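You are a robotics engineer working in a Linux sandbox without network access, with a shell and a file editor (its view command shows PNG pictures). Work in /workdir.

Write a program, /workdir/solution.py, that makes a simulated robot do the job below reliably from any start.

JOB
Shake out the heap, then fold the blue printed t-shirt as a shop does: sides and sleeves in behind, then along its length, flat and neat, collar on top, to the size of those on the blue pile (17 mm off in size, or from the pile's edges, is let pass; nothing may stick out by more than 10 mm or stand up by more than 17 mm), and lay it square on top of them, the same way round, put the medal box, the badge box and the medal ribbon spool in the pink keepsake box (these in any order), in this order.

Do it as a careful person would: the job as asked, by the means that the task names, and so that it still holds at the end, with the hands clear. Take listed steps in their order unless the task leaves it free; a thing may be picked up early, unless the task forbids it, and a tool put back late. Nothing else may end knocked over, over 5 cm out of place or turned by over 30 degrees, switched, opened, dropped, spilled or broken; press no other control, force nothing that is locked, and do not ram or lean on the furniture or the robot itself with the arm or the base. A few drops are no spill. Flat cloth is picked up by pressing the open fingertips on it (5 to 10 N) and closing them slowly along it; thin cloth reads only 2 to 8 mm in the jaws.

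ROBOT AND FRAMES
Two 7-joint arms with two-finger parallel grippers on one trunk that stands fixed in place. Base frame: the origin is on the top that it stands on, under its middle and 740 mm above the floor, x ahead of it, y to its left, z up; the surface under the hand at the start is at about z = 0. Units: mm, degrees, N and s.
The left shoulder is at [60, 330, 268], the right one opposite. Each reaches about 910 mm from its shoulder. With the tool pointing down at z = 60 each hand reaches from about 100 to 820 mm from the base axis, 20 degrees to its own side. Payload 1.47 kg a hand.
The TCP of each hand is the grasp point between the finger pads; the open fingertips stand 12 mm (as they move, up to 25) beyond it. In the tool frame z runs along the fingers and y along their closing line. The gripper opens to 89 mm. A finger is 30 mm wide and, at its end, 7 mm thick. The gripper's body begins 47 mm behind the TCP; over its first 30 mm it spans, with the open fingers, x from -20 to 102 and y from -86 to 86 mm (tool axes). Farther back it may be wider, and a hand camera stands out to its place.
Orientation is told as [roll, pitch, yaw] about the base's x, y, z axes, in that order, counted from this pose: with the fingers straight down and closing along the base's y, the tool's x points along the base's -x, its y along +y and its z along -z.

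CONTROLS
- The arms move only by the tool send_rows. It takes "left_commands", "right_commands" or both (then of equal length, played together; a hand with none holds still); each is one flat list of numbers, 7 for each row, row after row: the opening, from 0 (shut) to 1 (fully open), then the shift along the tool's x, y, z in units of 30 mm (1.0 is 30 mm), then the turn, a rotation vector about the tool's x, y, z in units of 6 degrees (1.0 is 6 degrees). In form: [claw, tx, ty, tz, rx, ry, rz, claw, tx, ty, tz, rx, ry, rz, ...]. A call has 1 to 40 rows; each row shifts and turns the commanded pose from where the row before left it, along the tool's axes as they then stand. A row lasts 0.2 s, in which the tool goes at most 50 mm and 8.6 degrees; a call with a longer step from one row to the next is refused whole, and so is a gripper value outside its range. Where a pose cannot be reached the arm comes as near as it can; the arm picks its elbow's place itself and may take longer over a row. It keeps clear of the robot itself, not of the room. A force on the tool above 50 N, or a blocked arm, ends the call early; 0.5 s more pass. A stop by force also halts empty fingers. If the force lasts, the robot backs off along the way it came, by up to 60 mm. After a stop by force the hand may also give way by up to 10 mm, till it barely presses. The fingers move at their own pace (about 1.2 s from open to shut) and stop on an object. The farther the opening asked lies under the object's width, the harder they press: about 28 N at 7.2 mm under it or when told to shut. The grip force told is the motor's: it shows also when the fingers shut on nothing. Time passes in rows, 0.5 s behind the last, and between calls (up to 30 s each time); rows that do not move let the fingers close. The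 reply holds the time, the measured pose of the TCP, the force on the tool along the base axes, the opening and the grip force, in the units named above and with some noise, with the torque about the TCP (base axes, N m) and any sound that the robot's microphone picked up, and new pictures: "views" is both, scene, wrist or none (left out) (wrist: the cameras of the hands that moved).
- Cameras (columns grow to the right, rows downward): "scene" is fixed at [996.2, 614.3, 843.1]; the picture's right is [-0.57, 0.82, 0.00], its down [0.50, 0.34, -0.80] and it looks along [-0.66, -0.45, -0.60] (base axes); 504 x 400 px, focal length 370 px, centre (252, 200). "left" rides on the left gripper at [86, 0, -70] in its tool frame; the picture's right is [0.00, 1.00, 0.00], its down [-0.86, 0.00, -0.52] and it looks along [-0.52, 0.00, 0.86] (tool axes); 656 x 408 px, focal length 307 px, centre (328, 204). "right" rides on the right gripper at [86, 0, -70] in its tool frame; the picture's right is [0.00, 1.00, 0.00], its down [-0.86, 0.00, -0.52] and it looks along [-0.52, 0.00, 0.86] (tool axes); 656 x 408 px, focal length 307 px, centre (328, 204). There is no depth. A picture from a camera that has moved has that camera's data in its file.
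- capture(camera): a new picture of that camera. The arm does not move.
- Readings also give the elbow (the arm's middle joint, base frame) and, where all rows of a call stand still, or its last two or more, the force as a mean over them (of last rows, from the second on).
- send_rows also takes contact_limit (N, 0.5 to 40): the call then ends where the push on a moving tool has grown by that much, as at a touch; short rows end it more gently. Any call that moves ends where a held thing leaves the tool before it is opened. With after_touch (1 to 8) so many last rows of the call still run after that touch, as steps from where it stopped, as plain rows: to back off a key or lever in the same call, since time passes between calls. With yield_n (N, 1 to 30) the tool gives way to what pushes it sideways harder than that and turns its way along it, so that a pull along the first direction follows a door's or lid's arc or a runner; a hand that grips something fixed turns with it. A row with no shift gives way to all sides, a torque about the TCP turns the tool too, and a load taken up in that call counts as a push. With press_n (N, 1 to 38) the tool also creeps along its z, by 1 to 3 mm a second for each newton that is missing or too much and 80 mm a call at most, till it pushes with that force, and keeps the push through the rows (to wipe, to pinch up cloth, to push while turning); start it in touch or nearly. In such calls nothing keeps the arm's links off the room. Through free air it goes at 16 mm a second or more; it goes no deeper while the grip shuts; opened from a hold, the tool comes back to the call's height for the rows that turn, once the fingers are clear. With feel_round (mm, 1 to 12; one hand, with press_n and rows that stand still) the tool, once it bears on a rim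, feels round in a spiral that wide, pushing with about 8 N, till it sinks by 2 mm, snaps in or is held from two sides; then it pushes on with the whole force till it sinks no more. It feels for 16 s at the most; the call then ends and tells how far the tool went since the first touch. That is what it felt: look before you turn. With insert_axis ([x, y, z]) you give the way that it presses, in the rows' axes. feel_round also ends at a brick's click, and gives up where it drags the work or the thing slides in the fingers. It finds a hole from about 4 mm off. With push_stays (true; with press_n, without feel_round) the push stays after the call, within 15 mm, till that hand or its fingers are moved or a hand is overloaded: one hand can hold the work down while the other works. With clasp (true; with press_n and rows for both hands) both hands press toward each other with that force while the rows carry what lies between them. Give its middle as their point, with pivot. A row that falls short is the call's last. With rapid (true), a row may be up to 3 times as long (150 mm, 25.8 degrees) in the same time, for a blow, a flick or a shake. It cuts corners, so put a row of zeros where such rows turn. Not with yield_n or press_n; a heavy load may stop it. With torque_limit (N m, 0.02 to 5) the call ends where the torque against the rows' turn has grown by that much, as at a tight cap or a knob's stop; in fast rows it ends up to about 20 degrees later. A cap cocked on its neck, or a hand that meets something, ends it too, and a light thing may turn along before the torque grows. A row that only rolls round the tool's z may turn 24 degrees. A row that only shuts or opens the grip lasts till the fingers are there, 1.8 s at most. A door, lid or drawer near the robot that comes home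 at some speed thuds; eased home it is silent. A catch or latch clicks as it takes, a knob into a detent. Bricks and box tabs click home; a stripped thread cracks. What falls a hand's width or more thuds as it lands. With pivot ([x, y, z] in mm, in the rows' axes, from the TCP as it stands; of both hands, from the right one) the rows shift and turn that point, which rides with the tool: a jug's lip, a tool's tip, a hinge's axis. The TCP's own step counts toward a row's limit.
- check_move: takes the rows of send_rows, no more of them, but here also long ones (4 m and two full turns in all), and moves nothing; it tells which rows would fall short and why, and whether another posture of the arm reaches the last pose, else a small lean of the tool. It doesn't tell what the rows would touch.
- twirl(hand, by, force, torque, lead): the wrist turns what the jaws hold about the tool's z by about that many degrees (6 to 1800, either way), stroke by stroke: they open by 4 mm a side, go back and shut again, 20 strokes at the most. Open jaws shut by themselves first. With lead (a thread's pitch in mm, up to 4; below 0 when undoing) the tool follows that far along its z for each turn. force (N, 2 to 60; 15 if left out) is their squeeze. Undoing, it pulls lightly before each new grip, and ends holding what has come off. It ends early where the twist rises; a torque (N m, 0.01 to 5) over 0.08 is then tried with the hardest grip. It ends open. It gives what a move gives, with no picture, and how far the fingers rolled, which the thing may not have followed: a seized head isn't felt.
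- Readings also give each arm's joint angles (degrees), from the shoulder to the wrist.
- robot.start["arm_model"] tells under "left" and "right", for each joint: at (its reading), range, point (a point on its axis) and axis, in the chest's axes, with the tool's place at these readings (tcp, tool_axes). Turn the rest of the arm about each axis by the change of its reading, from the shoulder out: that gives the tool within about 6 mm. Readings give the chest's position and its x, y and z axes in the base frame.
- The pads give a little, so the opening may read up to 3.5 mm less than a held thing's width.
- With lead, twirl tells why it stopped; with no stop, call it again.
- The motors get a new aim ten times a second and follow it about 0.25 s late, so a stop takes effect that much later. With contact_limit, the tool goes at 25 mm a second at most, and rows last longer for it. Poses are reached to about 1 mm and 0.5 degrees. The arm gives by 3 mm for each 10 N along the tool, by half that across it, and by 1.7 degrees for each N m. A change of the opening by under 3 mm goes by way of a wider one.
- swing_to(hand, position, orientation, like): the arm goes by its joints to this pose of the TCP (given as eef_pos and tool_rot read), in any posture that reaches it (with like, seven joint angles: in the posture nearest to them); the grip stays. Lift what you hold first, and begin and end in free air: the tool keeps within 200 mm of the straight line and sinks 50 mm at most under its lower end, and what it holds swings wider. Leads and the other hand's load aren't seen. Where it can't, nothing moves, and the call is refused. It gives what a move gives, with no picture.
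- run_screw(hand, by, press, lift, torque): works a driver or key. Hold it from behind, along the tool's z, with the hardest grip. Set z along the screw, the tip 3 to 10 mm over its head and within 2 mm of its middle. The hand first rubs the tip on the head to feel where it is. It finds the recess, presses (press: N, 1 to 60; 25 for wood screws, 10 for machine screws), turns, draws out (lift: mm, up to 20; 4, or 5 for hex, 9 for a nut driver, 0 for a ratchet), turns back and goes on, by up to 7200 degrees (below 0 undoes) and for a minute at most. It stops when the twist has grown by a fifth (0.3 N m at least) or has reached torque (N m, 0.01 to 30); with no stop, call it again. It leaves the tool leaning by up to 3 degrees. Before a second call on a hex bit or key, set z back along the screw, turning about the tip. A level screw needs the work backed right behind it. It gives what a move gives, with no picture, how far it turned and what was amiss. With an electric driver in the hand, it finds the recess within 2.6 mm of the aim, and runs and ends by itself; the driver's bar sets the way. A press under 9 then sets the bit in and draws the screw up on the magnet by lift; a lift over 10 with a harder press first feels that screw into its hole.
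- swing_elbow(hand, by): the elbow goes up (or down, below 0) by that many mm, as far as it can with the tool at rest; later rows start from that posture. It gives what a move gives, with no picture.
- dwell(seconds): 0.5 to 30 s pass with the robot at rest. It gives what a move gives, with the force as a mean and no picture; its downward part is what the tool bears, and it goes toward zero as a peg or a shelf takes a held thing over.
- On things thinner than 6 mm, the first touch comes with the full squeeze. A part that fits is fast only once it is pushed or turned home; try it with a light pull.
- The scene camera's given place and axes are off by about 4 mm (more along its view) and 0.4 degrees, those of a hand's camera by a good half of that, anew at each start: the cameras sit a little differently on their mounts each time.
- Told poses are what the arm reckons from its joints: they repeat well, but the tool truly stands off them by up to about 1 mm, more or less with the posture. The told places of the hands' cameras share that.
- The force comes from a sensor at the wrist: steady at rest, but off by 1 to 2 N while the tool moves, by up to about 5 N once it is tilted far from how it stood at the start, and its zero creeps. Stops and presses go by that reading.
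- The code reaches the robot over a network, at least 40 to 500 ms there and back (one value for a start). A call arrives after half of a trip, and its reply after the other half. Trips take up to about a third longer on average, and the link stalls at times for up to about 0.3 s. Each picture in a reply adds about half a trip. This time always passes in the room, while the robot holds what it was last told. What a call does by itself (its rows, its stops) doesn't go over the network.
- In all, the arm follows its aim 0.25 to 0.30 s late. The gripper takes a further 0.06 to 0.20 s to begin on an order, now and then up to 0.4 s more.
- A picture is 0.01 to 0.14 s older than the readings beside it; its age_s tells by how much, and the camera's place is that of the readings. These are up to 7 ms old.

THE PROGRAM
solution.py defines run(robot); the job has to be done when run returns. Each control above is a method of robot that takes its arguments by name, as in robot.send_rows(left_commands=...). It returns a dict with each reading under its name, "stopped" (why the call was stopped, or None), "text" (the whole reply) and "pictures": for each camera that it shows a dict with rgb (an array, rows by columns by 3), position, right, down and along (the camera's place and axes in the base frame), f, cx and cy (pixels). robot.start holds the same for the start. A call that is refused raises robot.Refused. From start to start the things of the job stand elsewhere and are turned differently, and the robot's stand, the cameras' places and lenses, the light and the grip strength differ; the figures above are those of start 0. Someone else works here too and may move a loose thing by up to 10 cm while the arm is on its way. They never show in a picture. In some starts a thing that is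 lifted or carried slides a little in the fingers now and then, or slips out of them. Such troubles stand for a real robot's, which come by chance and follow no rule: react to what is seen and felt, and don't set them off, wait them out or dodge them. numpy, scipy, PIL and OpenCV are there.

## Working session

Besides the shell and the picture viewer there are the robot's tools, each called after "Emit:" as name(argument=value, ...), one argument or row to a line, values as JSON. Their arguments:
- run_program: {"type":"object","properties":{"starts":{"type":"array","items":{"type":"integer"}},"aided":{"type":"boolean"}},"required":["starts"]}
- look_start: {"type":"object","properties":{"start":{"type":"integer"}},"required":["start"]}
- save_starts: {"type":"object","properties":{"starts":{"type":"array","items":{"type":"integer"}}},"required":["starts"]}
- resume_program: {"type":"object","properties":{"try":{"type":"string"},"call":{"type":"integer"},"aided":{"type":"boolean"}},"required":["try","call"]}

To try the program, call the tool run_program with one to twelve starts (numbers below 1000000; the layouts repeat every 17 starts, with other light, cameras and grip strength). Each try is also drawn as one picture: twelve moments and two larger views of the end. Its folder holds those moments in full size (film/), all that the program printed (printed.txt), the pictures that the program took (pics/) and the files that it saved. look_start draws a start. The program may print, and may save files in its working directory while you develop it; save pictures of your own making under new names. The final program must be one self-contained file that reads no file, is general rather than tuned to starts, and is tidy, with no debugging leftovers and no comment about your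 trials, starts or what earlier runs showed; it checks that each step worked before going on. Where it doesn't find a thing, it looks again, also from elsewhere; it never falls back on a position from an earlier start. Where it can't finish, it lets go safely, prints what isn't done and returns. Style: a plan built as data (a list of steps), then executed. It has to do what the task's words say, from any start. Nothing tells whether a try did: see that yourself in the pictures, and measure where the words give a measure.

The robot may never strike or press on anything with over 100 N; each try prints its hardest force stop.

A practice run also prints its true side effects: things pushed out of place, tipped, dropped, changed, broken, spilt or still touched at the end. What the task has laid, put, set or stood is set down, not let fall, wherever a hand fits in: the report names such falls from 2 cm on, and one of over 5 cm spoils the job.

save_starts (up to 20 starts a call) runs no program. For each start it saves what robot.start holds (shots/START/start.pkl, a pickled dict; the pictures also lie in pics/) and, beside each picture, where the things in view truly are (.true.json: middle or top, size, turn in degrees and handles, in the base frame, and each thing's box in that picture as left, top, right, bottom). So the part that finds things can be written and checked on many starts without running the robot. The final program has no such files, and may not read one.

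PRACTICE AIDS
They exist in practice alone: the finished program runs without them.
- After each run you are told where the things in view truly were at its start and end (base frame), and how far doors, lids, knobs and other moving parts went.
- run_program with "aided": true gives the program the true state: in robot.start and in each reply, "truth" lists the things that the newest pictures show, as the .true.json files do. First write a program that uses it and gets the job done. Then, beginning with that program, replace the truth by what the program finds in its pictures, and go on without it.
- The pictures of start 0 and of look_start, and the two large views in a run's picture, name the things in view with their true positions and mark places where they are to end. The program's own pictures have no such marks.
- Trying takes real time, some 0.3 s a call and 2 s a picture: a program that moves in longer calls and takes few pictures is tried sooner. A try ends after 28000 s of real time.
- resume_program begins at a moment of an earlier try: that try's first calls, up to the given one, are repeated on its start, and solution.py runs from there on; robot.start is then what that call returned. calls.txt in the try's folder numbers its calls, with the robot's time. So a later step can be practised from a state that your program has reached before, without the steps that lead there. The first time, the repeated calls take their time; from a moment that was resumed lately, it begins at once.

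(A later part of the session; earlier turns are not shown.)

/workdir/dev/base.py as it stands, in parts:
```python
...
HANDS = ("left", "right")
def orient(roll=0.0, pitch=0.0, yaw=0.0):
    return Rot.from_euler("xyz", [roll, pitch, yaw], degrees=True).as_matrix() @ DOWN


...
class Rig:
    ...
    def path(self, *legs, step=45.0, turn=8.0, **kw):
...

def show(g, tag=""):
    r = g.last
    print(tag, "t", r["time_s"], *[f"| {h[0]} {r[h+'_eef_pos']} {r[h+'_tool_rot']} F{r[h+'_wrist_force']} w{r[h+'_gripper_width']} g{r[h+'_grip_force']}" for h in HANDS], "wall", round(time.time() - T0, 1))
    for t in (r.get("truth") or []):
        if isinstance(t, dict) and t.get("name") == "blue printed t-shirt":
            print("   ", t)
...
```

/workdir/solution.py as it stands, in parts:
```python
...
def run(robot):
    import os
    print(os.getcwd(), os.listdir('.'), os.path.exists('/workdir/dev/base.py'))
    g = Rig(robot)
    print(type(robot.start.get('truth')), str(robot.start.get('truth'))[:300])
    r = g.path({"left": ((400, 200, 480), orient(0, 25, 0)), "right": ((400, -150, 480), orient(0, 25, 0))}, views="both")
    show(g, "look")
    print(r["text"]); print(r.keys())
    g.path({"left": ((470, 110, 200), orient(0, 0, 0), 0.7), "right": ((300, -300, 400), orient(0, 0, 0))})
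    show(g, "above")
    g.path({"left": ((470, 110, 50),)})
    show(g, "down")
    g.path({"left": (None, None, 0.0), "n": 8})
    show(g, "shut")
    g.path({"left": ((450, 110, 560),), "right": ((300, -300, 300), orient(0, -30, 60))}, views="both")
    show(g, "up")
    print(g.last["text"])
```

View /workdir/runs/003_start0/film.png

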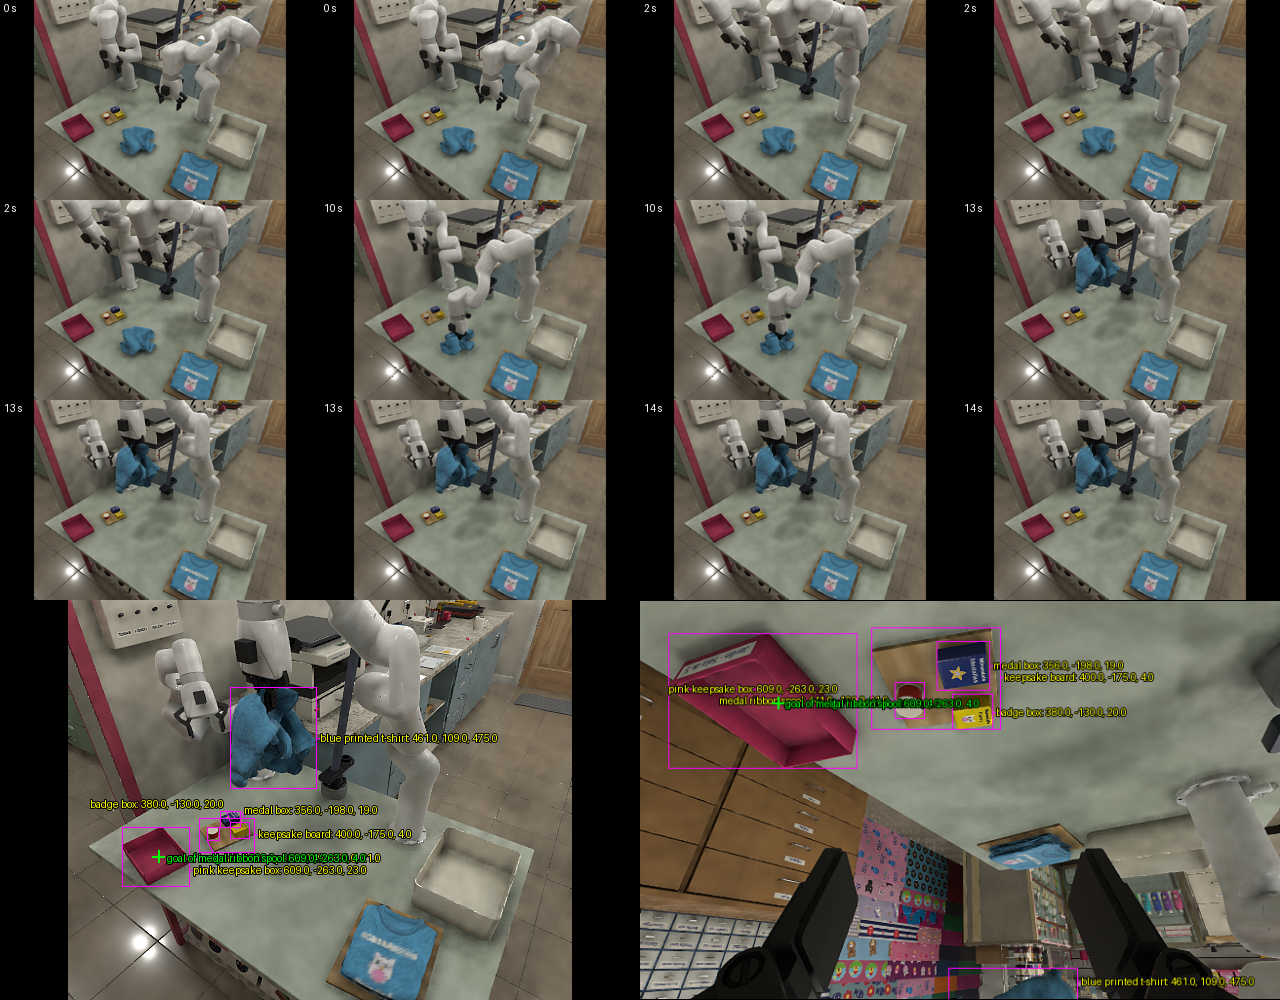

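```bash
cd /workdir; ls -R runs/003_start0; cat runs/003_start0/calls.txt | cut -c1-200; head -c 3500 runs/003_start0/printed.txt
```

```text
runs/003_start0:
calls.txt
film
film.png
pics
printed.txt
solution.py

runs/003_start0/film:
00_0s.png
01_0s.png
02_2s.png
03_2s.png
04_2s.png
05_10s.png
06_10s.png
07_13s.png
08_13s.png
09_13s.png
10_14s.png
11_14s.png

runs/003_start0/pics:
000_left.json
000_left.png
000_right.json
000_right.png
000_scene.json
000_scene.png
001_left.json
001_left.png
001_right.json
001_right.png
001_scene.json
001_scene.png
006_left.json
006_left.png
006_right.json
006_right.png
006_scene.json
006_scene.png
1 1.7 s send_rows
2 4.4 s send_rows
3 6.0 s send_rows
4 10.1 s send_rows
5 13.4 s send_rows
/workdir/runs/003_start0 ['.link', 'solution.py', 'printed.txt', 'pics'] True
<class 'list'> [{'name': 'blue printed t-shirt', 'centre': [487.0, 106.0, 37.0], 'corners': [[578.0, 151.0, 23.0], [444.0, 211.0, 6.0], [362.0, 135.0, 3.0], [487.0, 19.0, 6.0]], 'top_z': 117.0, 'own_corners': [[480.0, 64.0, 1.0], [461.0, 114.0, 2.0], [485.0, 208.0, 1.0], [546.0, 67.0, 1.0]], 'lies_open': 0.19, 'ne
look t 1.7 | l [400.3, 199.6, 480.1] [0.1, 24.9, -0.1] F[0.5, -0.7, 0.7] w88.8 g0.0 | r [400.0, -150.3, 480.6] [0.1, 24.6, -0.2] F[0.7, -0.5, 0.8] w88.8 g0.1 wall 4.0
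    {'name': 'blue printed t-shirt', 'centre': [487.0, 106.0, 37.0], 'corners': [[578.0, 151.0, 23.0], [444.0, 211.0, 6.0], [362.0, 135.0, 3.0], [487.0, 19.0, 6.0]], 'top_z': 117.0, 'own_corners': [[480.0, 64.0, 1.0], [461.0, 114.0, 2.0], [485.0, 208.0, 1.0], [546.0, 67.0, 1.0]], 'lies_open': 0.19, 'neck': [469.0, 148.0, 41.0]}
time_s: 1.7
left_eef_pos: [400.3, 199.6, 480.1]
left_tool_rot: [0.1, 24.9, -0.1]
left_wrist_force: [0.5, -0.7, 0.7]
left_ft_torque: [0.09, 0.04, -0.04]
left_gripper_width: 88.8
left_grip_force: 0.0
left_joint angles: [34.6, 8.9, -22.9, 62.7, 11.0, 133.1, -163.1]
left_elbow: [148.0, 294.0, 549.9]
right_eef_pos: [400.0, -150.3, 480.6]
right_tool_rot: [0.1, 24.6, -0.2]
right_wrist_force: [0.7, -0.5, 0.8]
right_ft_torque: [0.09, 0.02, -0.04]
right_gripper_width: 88.8
right_grip_force: 0.1
right_joint angles: [47.7, 14.1, -36.2, 57.7, 18.0, 134.1, -159.3]
right_elbow: [158.0, -268.1, 542.0]
left joints allow a turn about the tool's z of: [10.0, -360.0]
right joints allow a turn about the tool's z of: [350.0, -20.0]
chest position: [0.1, 0.1, 267.8]
chest axes: [[1.0, 0.0, 0.0], [0.0, 1.0, 0.0], [0.0, 0.0, 1.0]]
dict_keys(['stopped', 'text', 'time_s', 'left_eef_pos', 'left_tool_rot', 'left_wrist_force', 'left_ft_torque', 'left_gripper_width', 'left_grip_force', 'left_joint angles', 'left_elbow', 'right_eef_pos', 'right_tool_rot', 'right_wrist_force', 'right_ft_torque', 'right_gripper_width', 'right_grip_force', 'right_joint angles', 'right_elbow', "left joints allow a turn about the tool's z of", "right joints allow a turn about the tool's z of", 'chest position', 'chest axes', 'truth', 'pictures'])
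above t 4.4 | l [469.8, 109.9, 201.1] [0.2, 0.3, 0.2] F[0.1, 0.3, 0.7] w62.1 g0.1 | r [299.5, -299.5, 399.7] [0.0, -0.2, 0.1] F[0.0, 0.1, 0.0] w88.8 g0.0 wall 6.7
    {'name': 'blue printed t-shirt', 'centre': [487.0, 106.0, 37.0], 'corners': [[578.0, 151.0, 23.0], [444.0, 211.0, 6.0], [362.0, 135.0, 3.0], [487.0, 19.0, 6.0]], 'top_z': 117.0, 'own_corners': [[480.0, 64.0, 1.0], [461.0, 114.0, 2.0], [485.0, 208.0, 1.0], [546.0, 67.0, 1.0]], 'lies_open': 0.19, 'neck': [469.0, 148.0, 41.0]}
down t 6.0 | l [469.9, 110.8, 50.3] [0.1, 0.2, 0.3] F[0.1, -0.2, 1.3] w62.4 g0.2 | r [299.9, -299.2, 400.1] [0.0, -0.1, 0.0] F[-0.3, 0.2, 0.1] w88.8 g0.1 wall 12.5
    {'name': 'blue printed t-shirt', 'centre': [485.0, 106.0, 26.0], 'corners': [[584.0, 94.0, 11.0], [443.0, 214.0, 6.0], [362.0, 135.0, 3.0], [488.0, 18.0, 6.0]], 'top_z': 93.0, 'own_corners': [[480.0, 64.0, 1.0], [462.0, 115.0, 2.0], [485.0, 212.0, 1.0], [546.0, 67.0, 1.0]], 'lies_open': 0.2, 'neck': [465.0, 149.0, 22.0]}
shut t 10.1 | l [469.9, 110.4, 50.6] [0.2, 0.0, 0.0] F[0.2, 0.3, 1.0] w10.4 g27.3 | r [299.9, -299.2, 400.1] [0.0, -0.1, 0.0] F[-0.4, 0.2, -0.2] w88.8 g0.0 wall 47.8
    {'name': 'blue printed t-shirt', 'centre': [485.0, 106.0, 25.0], 'corners': [[584.0, 99.0, 10.0], [441.0, 199.0, 7.0], [360.0, 130.0, 5.0], 
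```

```bash
cd /workdir; cat > dev/cat.py <<'E'
import sys,cv2,numpy as np
# usage: cat.py out cols scale files...
out,cols,sc=sys.argv[1],int(sys.argv[2]),float(sys.argv[3])
ims=[cv2.imread(f) for f in sys.argv[4:]]
H=max(i.shape[0] for i in ims);W=max(i.shape[1] for i in ims)
c=np.zeros((H*((len(ims)+cols-1)//cols),W*cols,3),np.uint8)
for k,i in enumerate(ims):
    i=i.copy(); n=sys.argv[4+k].split('/')
    cv2.putText(i,(n[1][-8:]+' ' if len(n)>2 else '')+n[-1][:-4],(3,18),0,0.55,(0,255,255),2)
    c[k//cols*H:k//cols*H+i.shape[0],k%cols*W:k%cols*W+i.shape[1]]=i
cv2.imwrite(out,cv2.resize(c,None,fx=sc,fy=sc,interpolation=cv2.INTER_AREA if sc<1 else cv2.INTER_CUBIC))
E
P=runs/003_start0/pics; python3 dev/cat.py dev/v.png 2 1 $P/001_left.png $P/001_right.png $P/006_left.png $P/006_scene.png
```

```text
(no output)
```

View /workdir/dev/v.png

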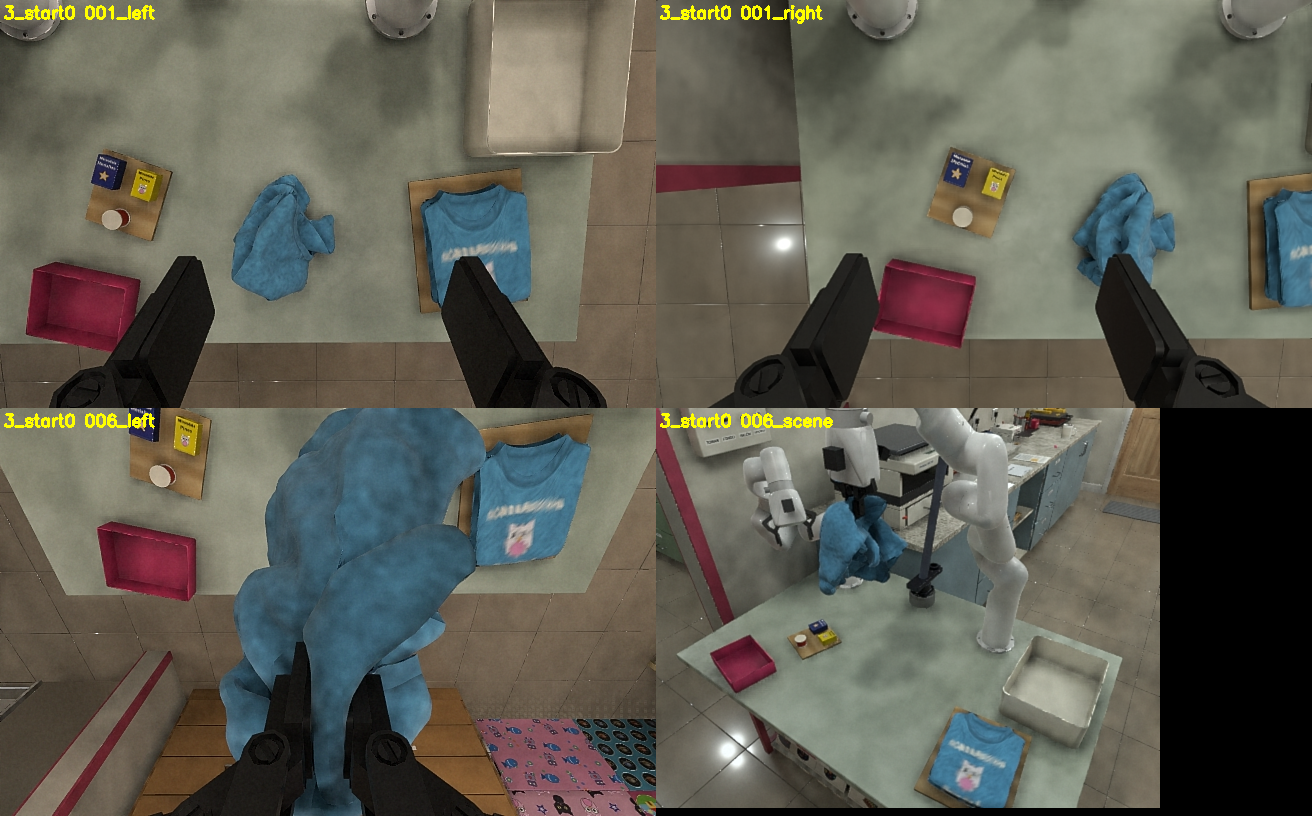

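```bash
cd /workdir; which gcc cc g++ clang tcc rustc go; python3 -m pip list 2>/dev/null | head -40; cat > dev/kin.py <<'E'
import pickle,numpy as np
from scipy.spatial.transform import Rotation as Rot
import sys; sys.path.insert(0,'/workdir/dev')
from base import orient
S=pickle.load(open('/workdir/shots/0/start.pkl','rb'))
def fk(h,q):
    m=S['arm_model'][h]; R=np.eye(3); t=np.zeros(3); P=[];A=[]
    for k in range(7):
        p=np.array(m['point'][k]);a=np.array(m['axis'][k]);a/=np.linalg.norm(a)
        P.append(R@p+t);A.append(R@a)
        Q=Rot.from_rotvec(a*np.radians(q[k]-m['at'][k])).as_matrix()
        t=t+R@(p-Q@p);R=R@Q
    o=np.array([0,0,268.])
    return R@np.array(m['tcp'])+t+o,R@np.array(m['tool_axes']).T,np.array(P)+o,np.array(A)
def ik(h,q,p,R,it=30):
    q=np.array(q,float);rg=np.array(S['arm_model'][h]['range'])
    for _ in range(it):
        t,Q,P,A=fk(h,q)
        e=np.r_[p-t,200*Rot.from_matrix(R@Q.T).as_rotvec()]
        J=np.vstack([np.cross(A,t-P).T,200*A.T])
        Ji=J.T@np.linalg.inv(J@J.T+100*np.eye(6))
        nul=np.zeros(7);nul[2]=-0.1*np.radians(q[2])
        dq=Ji@e+(np.eye(7)-Ji@J)@nul
        dq*=min(1,0.2/np.abs(dq).max())
        q=np.clip(q+np.degrees(dq),rg[:,0],rg[:,1])
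    return q,np.linalg.norm(e[:3]),np.degrees(np.linalg.norm(e[3:])/200)
def follow(h,wps,q=None):
    q=S['arm_model'][h]['at'] if q is None else q
    for p,a in wps:
        t,Q,_,_=fk(h,q);R=orient(*a);rv=Rot.from_matrix(Q.T@R).as_rotvec();w=0
        for s in np.linspace(0,1,13)[1:]:
            q,e,r=ik(h,q,t+(np.array(p)-t)*s,Q@Rot.from_rotvec(rv*s).as_matrix(),10);w=max(w,e)
        print(h,p,a,'q',q.round(0),'err %.0f %.1f worst %.0f'%(e,r,w),'elbow',fk(h,q)[2][3].round(),'wrist',fk(h,q)[2][4].round())
    return q
if __name__=='__main__':
    print(fk('left',[34.1,25.6,-14.4,21.7,8.4,133.0,-153.4])[0])
    follow('right',[((400,-150,350),(0,20,-90)),((400,-100,330),(0,80,-120)),((400,50,330),(0,80,-120)),((400,50,150),(0,70,-120)),((400,0,700),(0,70,-120)),((400,0,800),(0,80,-120)),((450,-50,550),(0,60,-90)),((150,-50,20),(0,45,-90)),((650,-50,20),(0,45,-90))])
    follow('left',[((400,150,350),(0,20,90)),((400,100,330),(0,80,120)),((400,50,700),(0,70,120)),((450,250,550),(0,60,90)),((450,250,20),(0,45,90)),((200,250,20),(0,0,90)),((650,250,20),(0,45,90))])
E
python3 dev/kin.py
```

```text
[449.74711931 110.25724854 553.58048858]
right (400, -150, 350) (0, 20, -90) q [ 17. -24.   0. 124.  20.  75. -78.] err 0 0.0 worst 0 elbow [ -10. -351.  557.] wrist [ 326. -250.  576.]
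right (400, -100, 330) (0, 80, -120) q [  21.  -42.   -2.  162.  109.   42. -125.] err 0 0.0 worst 0 elbow [ -86. -389.  521.] wrist [ 228. -273.  415.]
right (400, 50, 330) (0, 80, -120) q [  42.  -20.    3.  144.  146.   27. -151.] err 0 0.0 worst 0 elbow [  19. -364.  561.] wrist [ 252. -132.  438.]
right (400, 50, 150) (0, 70, -120) q [  43.    2.   -0.  147.  156.   41. -167.] err 0 0.0 worst 0 elbow [ 106. -286.  559.] wrist [ 282. -120.  304.]
right (400, 0, 700) (0, 70, -120) q [ 33. -27.   2. 100.  35.  44. -35.] err 0 0.0 worst 0 elbow [ -13. -376.  553.] wrist [ 236. -197.  726.]
right (400, 0, 800) (0, 80, -120) q [ 36. -21.  -0.  85.  36.  43. -32.] err 0 0.0 worst 0 elbow [  16. -362.  561.] wrist [ 238. -200.  780.]
right (450, -50, 550) (0, 60, -90) q [ 16. -13.  -4. 100.  58.  81. -81.] err 0 0.0 worst 0 elbow [  45. -338.  565.] wrist [ 375. -270.  663.]
right (150, -50, 20) (0, 45, -90) q [  57.   -5.    8.  173.  146.   34. -169.] err 0 0.0 worst 0 elbow [  67. -306.  565.] wrist [ 136. -172.  247.]
right (650, -50, 20) (0, 45, -90) q [  16.   48.   -2.   89.   65.   51. -122.] err 0 0.0 worst 0 elbow [ 305. -262.  423.] wrist [ 586. -196.  223.]
left (400, 150, 350) (0, 20, 90) q [ 14. -24.   2. 124.  21.  76. -78.] err 0 0.0 worst 0 elbow [-12. 345. 557.] wrist [325. 249. 577.]
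left (400, 100, 330) (0, 80, 120) q [  21.  -42.   -2.  162.  109.   42. -125.] err 0 0.0 worst 0 elbow [-86. 388. 521.] wrist [228. 273. 415.]
left (400, 50, 700) (0, 70, 120) q [ 19. -31.   4. 102.  46.  53. -44.] err 0 0.0 worst 0 elbow [-42. 362. 546.] wrist [229. 240. 733.]
left (450, 250, 550) (0, 60, 90) q [-15.  -9.  -6.  92.  59. 112. -95.] err 0 0.0 worst 0 elbow [ 66. 337. 566.] wrist [374. 460. 680.]
left (450, 250, 20) (0, 45, 90) q [  -9.   20.    1.  137.   62.   52. -150.] err 0 0.0 worst 0 elbow [208. 352. 525.] wrist [412. 378. 241.]
left (200, 250, 20) (0, 0, 90) q [ 27. -53.  18. 181.  21.  41. -69.] err 115 11.4 worst 115 elbow [-130.  409.  484.] wrist [142. 246. 332.]
left (650, 250, 20) (0, 45, 90) q [  -6.   46.   -0.   91.   53.   62. -131.] err 0 0.0 worst 0 elbow [307. 357. 432.] wrist [593. 389. 230.]which: no gcc in (/usr/local/sbin:/usr/local/bin:/usr/sbin:/usr/bin:/sbin:/bin)
which: no cc in (/usr/local/sbin:/usr/local/bin:/usr/sbin:/usr/bin:/sbin:/bin)
which: no g++ in (/usr/local/sbin:/usr/local/bin:/usr/sbin:/usr/bin:/sbin:/bin)
which: no clang in (/usr/local/sbin:/usr/local/bin:/usr/sbin:/usr/bin:/sbin:/bin)
which: no tcc in (/usr/local/sbin:/usr/local/bin:/usr/sbin:/usr/bin:/sbin:/bin)
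which: no rustc in (/usr/local/sbin:/usr/local/bin:/usr/sbin:/usr/bin:/sbin:/bin)
which: no go in (/usr/local/sbin:/usr/local/bin:/usr/sbin:/usr/bin:/sbin:/bin)
```

```bash
cd /workdir; python3 - <<'E'
s=open('dev/base.py').read()
s=s[:s.index('def show')]+'''def shirt(g):
    for t in (g.last.get("truth") or []):
        if t.get("name") == "blue printed t-shirt":
            return t


def I(v):
    return np.round(np.array(v)).astype(int).tolist()


def show(g, tag=""):
    r = g.last
    s = " ".join(f"| {h[0]} {I(r[h+'_eef_pos'])} {I(r[h+'_tool_rot'])} F{r[h+'_wrist_force']} w{r[h+'_gripper_width']}" for h in HANDS)
    t = shirt(g)
    LOG.write(f"{tag} t {r['time_s']} wall {time.time() - T0:.0f} {s}\\n")
    if t:
        LOG.write(f"      c {I(t['centre'])} own {I(t['own_corners'])} neck {I(t['neck'])} top {t['top_z']} open {t['lies_open']}\\n")
    for l in r["text"].split("\\n"):
        if "reach" in l or "sound" in l or "short" in l:
            LOG.write("      !! " + l[:200] + "\\n")
    LOG.flush()


import os
T0 = time.time()
if "/runs/" in os.getcwd():
    LOG = open("log.txt", "w")
    LOG.write(time.ctime() + "\\n")
'''
open('dev/base.py','w').write(s)
E
cat > dev/e2.py <<'E'
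SG = {"left": 1, "right": -1}
def shake(g, h, amp=90, n=2):
    p = g.pos[h].copy()
    legs = []
    for k in range(n):
        legs += [{h: (p - (0, 0, amp),)}, {h: (p - (0, 0, amp),)}, {h: (p,)}, {h: (p,)}]
    legs += [{h: (p,), "n": 3}]
    g.path(*legs, step=149, rapid=True)

def airgrab(g, h, P):
    R = orient(0, 80, 120 * SG[h])
    P = np.array(P) + (0, 0, 12)
    g.path({h: (P - 110 * R[:, 2], R, 1.0)}, views="both"); show(g, "pre")
    g.path({h: (P + 5 * R[:, 2],)}, {h: (None, None, 0.0)}); show(g, "airgrab")

def run(robot):
    g = Rig(robot)
    t = shirt(g)
    c = np.array(t["centre"])
    g.path({"left": ((c[0], c[1], 170), orient(0, 0, 90), 0.5), "right": ((300, -200, 330), orient(0, 50, -110))},
           {"left": ((c[0], c[1], 75),)}, {"left": (None, None, 0.0)})
    show(g, "grab")
    g.path({"left": ((c[0], c[1], 300),)}, {"left": ((450, 80, 700), orient(0, 60, 120))})
    show(g, "up")
    shake(g, "left"); show(g, "shaken")
    own = np.array(shirt(g)["own_corners"])
    k = np.argmin(own[:2, 2])
    airgrab(g, "right", own[k])
    R = g.rot["left"]
    g.path({"left": (None, None, 1.0)}, {"left": (g.pos["left"] - 150 * R[:, 2],)})
    show(g, "released")
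    g.path({"right": ((450, 50, 780), orient(0, 70, -120)), "left": ((350, 280, 450), orient(0, 70, 120))})
    shake(g, "right"); show(g, "shaken")
    own = np.array(shirt(g)["own_corners"])
    airgrab(g, "left", own[1 - k])
    g.path({"right": ((450, -30, 620), orient(0, 60, -90)), "left": ((450, 230, 620), orient(0, 60, 90))}, {"left": (), "n": 3}, views="both")
    show(g, "spread")
E
cat dev/base.py dev/e2.py > solution.py
```

```text
(no output)
```

Emit:
run_program(
  starts=[7,5,4,8],
  aided=true,
)

```text
start 7: the program ran to its end; ended at 34 s after 11 calls; force stops 2, the hardest at 62 N; side effects: none; picture: runs/004_start7/film.png
truly, at the start (base frame, mm): blue printed t-shirt middle [487.0, 106.0, 37.0], its own corners (two of the hem, then the upper outer ends) [[480.0, 64.0, 1.0], [461.0, 114.0, 2.0], [485.0, 208.0, 1.0], [546.0, 67.0, 1.0]], the middle of its top edge [469.0, 148.0, 41.0], 19% lying open; medal box middle [395.0, -196.0, 19.0], turned 78.0 degrees; keepsake box top [530.0, -376.0, 4.0], turned 91.0 degrees; badge box middle [409.0, -125.0, 20.0], turned 78.0 degrees; medal ribbon spool middle [478.0, -176.0, 21.0], turned 78.0 degrees; keepsake board middle [435.0, -167.0, 4.0], turned 78.0 degrees; folded blue t-shirt middle [507.0, 437.0, 39.0], turned 110.0 degrees; folded blue t-shirt middle [505.0, 433.0, 18.0], turned 109.0 degrees; shirt board middle [504.0, 434.0, 4.0], turned 110.0 degrees; pink keepsake box middle [530.0, -376.0, 23.0], turned 91.0 degrees
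truly, at the end (base frame, mm): blue printed t-shirt middle [487.0, 106.0, 37.0], its own corners (two of the hem, then the upper outer ends) [[480.0, 64.0, 1.0], [461.0, 114.0, 2.0], [485.0, 208.0, 1.0], [546.0, 67.0, 1.0]], the middle of its top edge [469.0, 148.0, 41.0], 19% lying open; medal box middle [395.0, -196.0, 19.0], turned 78.0 degrees; keepsake box top [530.0, -376.0, 4.0], turned 91.0 degrees; badge box middle [456.0, -63.0, 12.0], turned 27.0 degrees; medal ribbon spool middle [478.0, -176.0, 21.0], turned 78.0 degrees
stopped: stopped in row 17 (right hand): the arm was blocked (upper arm on something outside); the commanded pose is now the measured one
stopped: stopped in row 9 (right hand): the force on the tool passed its limit at 62 N (the readings are from after the stop); the commanded pose is now the measured one
stopped: stopped in row 3 (right hand): the force on the tool passed its limit at 50 N (the readings are from after the stop); the commanded pose is now the measured one
stopped: stopped in row 10 (left hand): the arm was blocked (forearm on something outside); the commanded pose is now the measured one
stopped: stopped in row 2 (left hand): the arm was blocked (forearm on something outside); the commanded pose is now the measured one

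start 5: the program ran to its end; ended at 47 s after 11 calls; force stops 0; side effects: leavers tee is still touched; picture: runs/004_start5/film.png
truly, at the start (base frame, mm): blue printed t-shirt middle [453.0, 123.0, 37.0], its own corners (two of the hem, then the upper outer ends) [[460.0, 166.0, 1.0], [479.0, 116.0, 2.0], [455.0, 21.0, 1.0], [394.0, 162.0, 1.0]], the middle of its top edge [471.0, 81.0, 39.0], 19% lying open; medal box middle [480.0, -211.0, 19.0], turned -178.0 degrees; keepsake box top [522.0, -357.0, 4.0], turned 108.0 degrees; badge box middle [408.0, -213.0, 20.0], turned -178.0 degrees; medal ribbon spool middle [441.0, -134.0, 21.0], turned -178.0 degrees; keepsake board middle [443.0, -178.0, 4.0], turned -178.0 degrees; folded blue t-shirt middle [522.0, 477.0, 39.0], turned 93.0 degrees; folded blue t-shirt middle [519.0, 474.0, 18.0], turned 92.0 degrees; pink keepsake box middle [522.0, -357.0, 23.0], turned 108.0 degrees; shirt board middle [519.0, 475.0, 4.0], turned 93.0 degrees
truly, at the end (base frame, mm): blue printed t-shirt middle [480.0, -32.0, 476.0], its own corners (two of the hem, then the upper outer ends) [[454.0, -67.0, 621.0], [443.0, 22.0, 602.0], [429.0, -31.0, 328.0], [519.0, -53.0, 375.0]], the middle of its top edge [506.0, -25.0, 267.0], 12% lying open; medal box middle [480.0, -211.0, 19.0], turned -178.0 degrees; keepsake box top [522.0, -357.0, 4.0], turned 108.0 degrees; badge box middle [408.0, -213.0, 20.0], turned -178.0 degrees; medal ribbon spool middle [441.0, -134.0, 21.0], turned -178.0 degrees

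start 4: the program ran to its end; ended at 37 s after 11 calls; force stops 0; side effects: pressed on order table with the arm or base; picture: runs/004_start4/film.png
truly, at the start (base frame, mm): blue printed t-shirt middle [475.0, 102.0, 33.0], its own corners (two of the hem, then the upper outer ends) [[555.0, 110.0, 2.0], [482.0, 93.0, 1.0], [429.0, 202.0, 1.0], [531.0, 32.0, 1.0]], the middle of its top edge [383.0, 126.0, 2.0], 20% lying open; medal box middle [486.0, -226.0, 19.0], turned 164.0 degrees; keepsake box top [536.0, -364.0, 4.0], turned 90.0 degrees; badge box middle [417.0, -206.0, 20.0], turned 164.0 degrees; medal ribbon spool middle [473.0, -141.0, 21.0], turned 164.0 degrees; folded blue t-shirt middle [537.0, 420.0, 39.0], turned 97.0 degrees; folded blue t-shirt middle [535.0, 417.0, 18.0], turned 95.0 degrees; shirt board middle [534.0, 418.0, 4.0], turned 96.0 degrees; keepsake board middle [461.0, -183.0, 4.0], turned 164.0 degrees; pink keepsake box middle [536.0, -364.0, 23.0], turned 90.0 degrees
truly, at the end (base frame, mm): blue printed t-shirt middle [475.0, 102.0, 33.0], its own corners (two of the hem, then the upper outer ends) [[555.0, 110.0, 2.0], [482.0, 93.0, 1.0], [429.0, 202.0, 1.0], [531.0, 32.0, 1.0]], the middle of its top edge [383.0, 126.0, 2.0], 20% lying open; medal box middle [486.0, -226.0, 19.0], turned 164.0 degrees; keepsake box top [536.0, -364.0, 4.0], turned 90.0 degrees; badge box middle [417.0, -206.0, 20.0], turned 164.0 degrees; medal ribbon spool middle [473.0, -141.0, 21.0], turned 164.0 degrees
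stopped: stopped in row 17 (right hand): the arm was blocked (upper arm on something outside); the commanded pose is now the measured one
stopped: stopped in row 9 (right hand): the arm was blocked (forearm on something outside); the commanded pose is now the measured one
stopped: stopped in row 2 (right hand): the arm was blocked (forearm on something outside); the commanded pose is now the measured one
stopped: stopped in row 9 (left hand): the arm was blocked (forearm on something outside); the commanded pose is now the measured one
stopped: stopped in row 3 (left hand): the arm was blocked (forearm on something outside); the commanded pose is now the measured one

start 8: the program ran to its end; ended at 44 s after 11 calls; force stops 0; side effects: leavers tee is still touched; picture: runs/004_start8/film.png
truly, at the start (base frame, mm): blue printed t-shirt middle [475.0, 102.0, 33.0], its own corners (two of the hem, then the upper outer ends) [[555.0, 110.0, 2.0], [482.0, 93.0, 1.0], [429.0, 202.0, 1.0], [531.0, 32.0, 1.0]], the middle of its top edge [383.0, 126.0, 2.0], 20% lying open; medal box middle [499.0, -158.0, 19.0], turned -168.0 degrees; keepsake box top [548.0, -352.0, 4.0], turned 101.0 degrees; badge box middle [429.0, -173.0, 20.0], turned -168.0 degrees; medal ribbon spool middle [448.0, -89.0, 21.0], turned -168.0 degrees; keepsake board middle [457.0, -132.0, 4.0], turned -168.0 degrees; pink keepsake box middle [548.0, -352.0, 23.0], turned 101.0 degrees; folded blue t-shirt middle [485.0, 494.0, 39.0], turned 98.0 degrees; folded blue t-shirt middle [483.0, 490.0, 18.0], turned 97.0 degrees; shirt board middle [482.0, 491.0, 4.0], turned 97.0 degrees
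truly, at the end (base frame, mm): blue printed t-shirt middle [454.0, 182.0, 586.0], its own corners (two of the hem, then the upper outer ends) [[416.0, 222.0, 655.0], [448.0, 197.0, 585.0], [444.0, -26.0, 607.0], [481.0, 267.0, 435.0]], the middle of its top edge [439.0, 204.0, 656.0], 14% lying open; medal box middle [499.0, -158.0, 19.0], turned -168.0 degrees; keepsake box top [548.0, -352.0, 4.0], turned 101.0 degrees; badge box middle [429.0, -173.0, 20.0], turned -168.0 degrees; medal ribbon spool middle [448.0, -89.0, 21.0], turned -168.0 degrees
```

```bash
cd /workdir; ls runs; for d in runs/00[4-7]*; do head -1 $d/log.txt; tail -2 $d/log.txt | cut -c1-200; done; cat runs/*start7/log.txt
```

```text
002_start1
003_start0
004_start4
004_start5
004_start7
004_start8
Wed Dec 23 12:08:40 2026
spread t 36.5 wall 54 | l [451, 231, 620] [0, 60, 90] F[0.4, 0.3, -0.9] w0.0 | r [450, -28, 618] [0, 60, -90] F[0.1, -0.1, 0.2] w0.0
      c [475, 102, 33] own [[555, 110, 2], [482, 93, 1], [429, 202, 1], [531, 32, 1]] neck [383, 126, 2] top 113.0 open 0.2
Wed Dec 23 12:08:36 2026
spread t 46.2 wall 338 | l [450, 230, 620] [0, 60, 90] F[-1.7, 0.7, -0.2] w0.0 | r [450, -30, 620] [0, 60, -90] F[0.3, 0.2, -0.1] w4.6
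      c [479, -32, 476] own [[454, -67, 621], [443, 22, 602], [428, -28, 328], [518, -54, 375]] neck [505, -25, 267] top 665.0 open 0.12
Wed Dec 23 12:08:38 2026
spread t 33.7 wall 59 | l [450, 230, 620] [0, 60, 90] F[0.2, -0.4, -0.9] w0.0 | r [449, -33, 620] [0, 60, -90] F[-0.1, 0.2, 0.1] w0.0
      c [487, 106, 37] own [[480, 64, 1], [461, 114, 2], [485, 208, 1], [546, 67, 1]] neck [469, 148, 41] top 117.0 open 0.19
Wed Dec 23 12:08:38 2026
spread t 43.7 wall 377 | l [450, 218, 619] [0, 60, 90] F[-0.5, -15.3, 1.4] w9.4 | r [445, -19, 616] [0, 59, -90] F[0.3, 15.3, -1.1] w3.1
      c [454, 181, 586] own [[417, 222, 655], [448, 197, 585], [444, -26, 607], [476, 259, 434]] neck [439, 204, 656] top 691.0 open 0.14
Wed Dec 23 12:08:38 2026
grab t 3.8 wall 6 | l [485, 105, 166] [1, 0, 89] F[-1.3, -0.5, -3.2] w43.9 | r [302, -198, 328] [0, 49, -109] F[0.0, 0.1, -0.1] w88.9
      c [487, 106, 37] own [[480, 64, 1], [461, 114, 2], [485, 208, 1], [546, 67, 1]] neck [469, 148, 41] top 117.0 open 0.19
up t 7.0 wall 10 | l [448, 82, 703] [-1, 60, 119] F[0.5, -0.2, 0.0] w0.0 | r [302, -198, 328] [0, 49, -108] F[0.3, 0.0, 0.0] w88.9
      c [487, 106, 37] own [[480, 64, 1], [461, 114, 2], [485, 208, 1], [546, 67, 1]] neck [469, 148, 41] top 117.0 open 0.19
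shaken t 9.8 wall 14 | l [448, 81, 702] [-1, 60, 119] F[0.2, -0.3, -0.2] w0.0 | r [302, -199, 328] [0, 49, -108] F[0.1, 0.0, -0.2] w88.9
      c [487, 106, 37] own [[480, 64, 1], [461, 114, 2], [485, 208, 1], [546, 67, 1]] neck [469, 148, 41] top 117.0 open 0.19
pre t 12.4 wall 20 | l [448, 82, 703] [-1, 60, 119] F[0.2, -0.4, -0.3] w0.0 | r [428, -34, 66] [6, 76, -113] F[0.5, 0.2, 0.6] w88.9
      c [487, 106, 37] own [[480, 64, 1], [461, 114, 2], [485, 208, 1], [546, 67, 1]] neck [469, 148, 41] top 117.0 open 0.19
airgrab t 13.7 wall 26 | l [448, 82, 703] [-1, 60, 119] F[0.6, -0.5, -0.4] w0.0 | r [460, 24, 35] [6, 77, -114] F[0.2, 0.3, 0.2] w88.9
      c [487, 106, 37] own [[480, 64, 1], [461, 114, 2], [485, 208, 1], [546, 67, 1]] neck [469, 148, 41] top 117.0 open 0.19
released t 17.3 wall 32 | l [383, 193, 777] [-1, 60, 119] F[0.4, -0.4, -0.3] w88.9 | r [460, 24, 36] [6, 77, -114] F[0.2, 0.5, 0.6] w88.9
      c [487, 106, 37] own [[480, 64, 1], [461, 114, 2], [485, 208, 1], [546, 67, 1]] neck [469, 148, 41] top 117.0 open 0.19
shaken t 25.1 wall 43 | l [350, 282, 452] [0, 70, 119] F[0.7, -0.2, -0.4] w88.9 | r [449, 47, 780] [0, 70, -120] F[0.2, 0.2, -0.1] w0.0
      c [487, 106, 37] own [[480, 64, 1], [461, 114, 2], [485, 208, 1], [546, 67, 1]] neck [469, 148, 41] top 117.0 open 0.19
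pre t 28.4 wall 49 | l [399, 218, 126] [-5, 79, 114] F[0.1, -0.5, -0.4] w88.9 | r [449, 47, 780] [0, 70, -120] F[-0.1, 0.2, 0.0] w0.0
      c [487, 106, 37] own [[480, 64, 1], [461, 114, 2], [485, 208, 1], [546, 67, 1]] neck [469, 148, 41] top 117.0 open 0.19
airgrab t 30.2 wall 52 | l [408, 202, 129] [-9, 79, 110] F[0.6, -0.5, -0.2] w88.9 | r [449, 47, 780] [0, 70, -120] F[0.2, 0.2, -0.1] w0.0
      c [487, 106, 37] own [[480, 64, 1], [461, 114, 2], [485, 208, 1], [546, 67, 1]] neck [469, 148, 41] top 117.0 open 0.19
spread t 33.7 wall 59 | l [450, 230, 620] [0, 60, 90] F[0.2, -0.4, -0.9] w0.0 | r [449, -33, 620] [0, 60, -90] F[-0.1, 0.2, 0.1] w0.0
      c [487, 106, 37] own [[480, 64, 1], [461, 114, 2], [485, 208, 1], [546, 67, 1]] neck [469, 148, 41] top 117.0 open 0.19
```

```bash
cd /workdir; cat runs/004_start5/log.txt runs/004_start8/log.txt | cut -c1-170; ls runs/004_start5/film runs/004_start7/film runs/004_start5/pics/*scene.png; python3 dev/cat.py dev/v.png 3 1 runs/004_start7/film/0[12]* runs/004_start4/film/01* runs/004_start5/pics/0[01][1-9]_scene.png runs/004_start8/pics/0[01][1-9]_scene.png
```

```text
Wed Dec 23 12:08:36 2026
grab t 9.7 wall 59 | l [452, 123, 75] [0, 0, 90] F[-0.2, 0.1, 0.2] w2.7 | r [300, -199, 330] [0, 50, -110] F[-0.1, 0.2, 0.0] w88.9
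      c [454, 121, 26] own [[460, 166, 1], [478, 116, 2], [455, 18, 1], [394, 162, 1]] neck [473, 76, 23] top 85.0 open 0.2
up t 13.3 wall 82 | l [449, 80, 700] [0, 60, 120] F[-2.5, 0.2, -1.1] w2.7 | r [300, -199, 330] [0, 50, -110] F[0.3, 0.3, 0.4] w88.9
      c [464, 53, 514] own [[400, 32, 333], [484, 63, 334], [531, 69, 476], [426, -37, 492]] neck [506, 55, 668] top 709.0 open 0.13
shaken t 16.3 wall 100 | l [450, 80, 700] [0, 60, 120] F[-2.8, 0.5, -1.1] w2.7 | r [300, -200, 330] [0, 50, -110] F[0.3, 0.3, 0.3] w88.9
      c [462, 61, 508] own [[414, 58, 328], [465, 102, 327], [530, 84, 476], [408, -4, 485]] neck [504, 53, 666] top 710.0 open 0.13
pre t 18.5 wall 115 | l [450, 80, 700] [0, 60, 120] F[-2.8, 0.9, -1.0] w2.7 | r [411, 8, 358] [0, 80, -120] F[0.1, 0.2, 0.6] w88.9
      c [461, 61, 507] own [[413, 58, 328], [462, 102, 327], [531, 85, 476], [408, -3, 485]] neck [504, 53, 666] top 710.0 open 0.14
airgrab t 23.3 wall 142 | l [450, 80, 700] [0, 60, 120] F[-2.4, 0.6, -0.9] w2.7 | r [468, 106, 338] [-1, 80, -120] F[0.1, 0.1, 0.4] w4.6
      c [468, 76, 506] own [[455, 77, 321], [483, 155, 337], [542, 100, 482], [404, 22, 481]] neck [503, 51, 665] top 710.0 open 0.14
released t 26.4 wall 173 | l [385, 194, 775] [0, 60, 120] F[-2.7, 0.7, -0.6] w88.9 | r [468, 106, 338] [-1, 80, -121] F[0.2, 0.3, 0.3] w4.6
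      c [495, 85, 201] own [[454, 74, 325], [486, 156, 339], [460, 136, 51], [515, 26, 102]] neck [545, 59, 2] top 376.0 open 0.13
shaken t 32.5 wall 220 | l [350, 280, 450] [1, 70, 121] F[-2.8, 0.6, -0.5] w88.9 | r [450, 50, 780] [0, 70, -120] F[0.2, 0.5, -0.2] w4.6
      c [475, 34, 639] own [[436, 16, 774], [468, 100, 772], [431, 69, 491], [501, -5, 537]] neck [512, 23, 430] top 822.0 open 0.11
pre t 36.0 wall 248 | l [382, 112, 805] [1, 80, 121] F[-2.7, 0.6, -0.9] w88.9 | r [450, 49, 780] [0, 70, -120] F[0.5, 0.4, -0.3] w4.6
      c [476, 35, 639] own [[436, 16, 774], [468, 99, 772], [434, 71, 491], [502, -5, 537]] neck [514, 25, 431] top 822.0 open 0.11
airgrab t 42.6 wall 300 | l [426, 33, 801] [-6, 81, 113] F[-33.5, 32.8, -3.0] w77.1 | r [470, 20, 783] [-5, 70, -125] F[31.1, -31.9, 1.1] w4.2
      c [495, 6, 641] own [[455, -13, 776], [487, 71, 776], [453, 41, 493], [520, -32, 538]] neck [530, 1, 432] top 825.0 open 0.11
spread t 46.2 wall 338 | l [450, 230, 620] [0, 60, 90] F[-1.7, 0.7, -0.2] w0.0 | r [450, -30, 620] [0, 60, -90] F[0.3, 0.2, -0.1] w4.6
      c [479, -32, 476] own [[454, -67, 621], [443, 22, 602], [428, -28, 328], [518, -54, 375]] neck [505, -25, 267] top 665.0 open 0.12
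Wed Dec 23 12:08:38 2026
grab t 9.7 wall 70 | l [475, 102, 75] [0, 0, 90] F[-0.1, 0.0, 0.3] w6.2 | r [300, -200, 329] [0, 50, -110] F[0.1, -0.2, 0.3] w88.9
      c [476, 103, 26] own [[555, 110, 2], [483, 96, 2], [429, 202, 1], [531, 32, 1]] neck [383, 127, 2] top 79.0 open 0.2
up t 13.3 wall 102 | l [450, 80, 699] [1, 60, 120] F[0.2, -0.3, -0.7] w5.9 | r [300, -200, 329] [0, 50, -110] F[0.1, -0.5, 0.3] w88.9
      c [473, 40, 581] own [[470, 92, 487], [443, 49, 602], [434, -21, 473], [544, 54, 440]] neck [499, -20, 498] top 713.0 open 0.13
shaken t 16.4 wall 126 | l [450, 80, 699] [0, 60, 120] F[0.1, -0.2, -0.6] w5.9 | r [300, -200, 329] [0, 50, -110] F[-0.2, -0.5, 0.4] w88.9
      c [470, 46, 579] own [[465, 111, 482], [441, 55, 600], [428, -9, 469], [538, 65, 437]] neck [494, -9, 493] top 712.0 open 0.12
pre t 18.6 wall 144 | l [450, 80, 699] [0, 60, 120] F[0.1, 0.3, -0.4] w5.9 | r [410, 17, 513] [1, 80, -119] F[0.2, -0.4, 0.1] w88.9
      c [472, 48, 579] own [[469, 114, 483], [441, 56, 600], [435, -2, 466], [542, 70, 438]] neck [500, -6, 493] top 712.0 open 0.12
airgrab t 25.6 wall 204 | l [450, 80, 699] [0, 60, 120] F[0.0, 0.6, -0.4] w5.9 | r [467, 115, 493] [2, 80, -118] F[-0.1, -0.7, 0.6] w4.3
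      c [481, 76, 580] own [[486, 143, 492], [452, 77, 599], [465, 113, 482], [557, 92, 442]] neck [511, 46, 486] top 710.0 open 0.12
released t 28.6 wall 232 | l [386, 193, 774] [0, 60, 120] F[-0.1, 0.3, 0.0] w88.9 | r [467, 115, 493] [2, 80, -118] F[0.0, -0.5, 0.6] w4.3
      c [489, 101, 382] own [[486, 143, 492], [502, 75, 378], [465, 113, 482], [474, 126, 173]] neck [465, 160, 390] top 537.0 open 0.13
shaken t 34.2 wall 276 | l [350, 280, 450] [1, 70, 120] F[-0.4, 0.0, 0.5] w88.9 | r [450, 50, 779] [0, 70, -120] F[-0.1, -0.3, -0.1] w4.3
      c [478, 37, 666] own [[468, 78, 774], [492, 10, 661], [447, 47, 770], [475, 47, 455]] neck [456, 92, 671] top 829.0 open 0.12
pre t 36.5 wall 295 | l [439, 103, 692] [2, 80, 121] F[-0.1, 0.2, 0.1] w88.9 | r [450, 50, 779] [0, 70, -120] F[0.0, -0.3, -0.2] w4.3
      c [477, 37, 666] own [[468, 78, 774], [491, 10, 661], [447, 47, 770], [472, 46, 454]] neck [455, 93, 671] top 829.0 open 0.12
airgrab t 41.1 wall 341 | l [495, 17, 682] [-2, 83, 119] F[-8.0, 14.5, 4.0] w10.5 | r [459, 38, 780] [0, 70, -122] F[7.6, -14.9, -3.6] w3.9
      c [496, 8, 670] own [[477, 65, 774], [510, -11, 662], [456, 34, 771], [484, 18, 458]] neck [474, 59, 671] top 830.0 open 0.09
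spread t 43.7 wall 377 | l [450, 218, 619] [0, 60, 90] F[-0.5, -15.3, 1.4] w9.4 | r [445, -19, 616] [0, 59, -90] F[0.3, 15.3, -1.1] w3.1
      c [454, 181, 586] own [[417, 222, 655], [448, 197, 585], [444, -26, 607], [476, 259, 434]] neck [439, 204, 656] top 691.0 open 0.14
runs/004_start5/pics/000_scene.png
runs/004_start5/pics/006_scene.png
runs/004_start5/pics/013_scene.png
runs/004_start5/pics/016_scene.png

runs/004_start5/film:
00_0s.png
01_10s.png
02_16s.png
03_16s.png
04_18s.png
05_26s.png
06_33s.png
07_36s.png
08_43s.png
09_43s.png
10_46s.png
11_47s.png

runs/004_start7/film:
00_0s.png
01_7s.png
02_7s.png
03_12s.png
04_12s.png
05_22s.png
06_22s.png
07_28s.png
08_28s.png
09_34s.png
10_34s.png
11_34s.png
```

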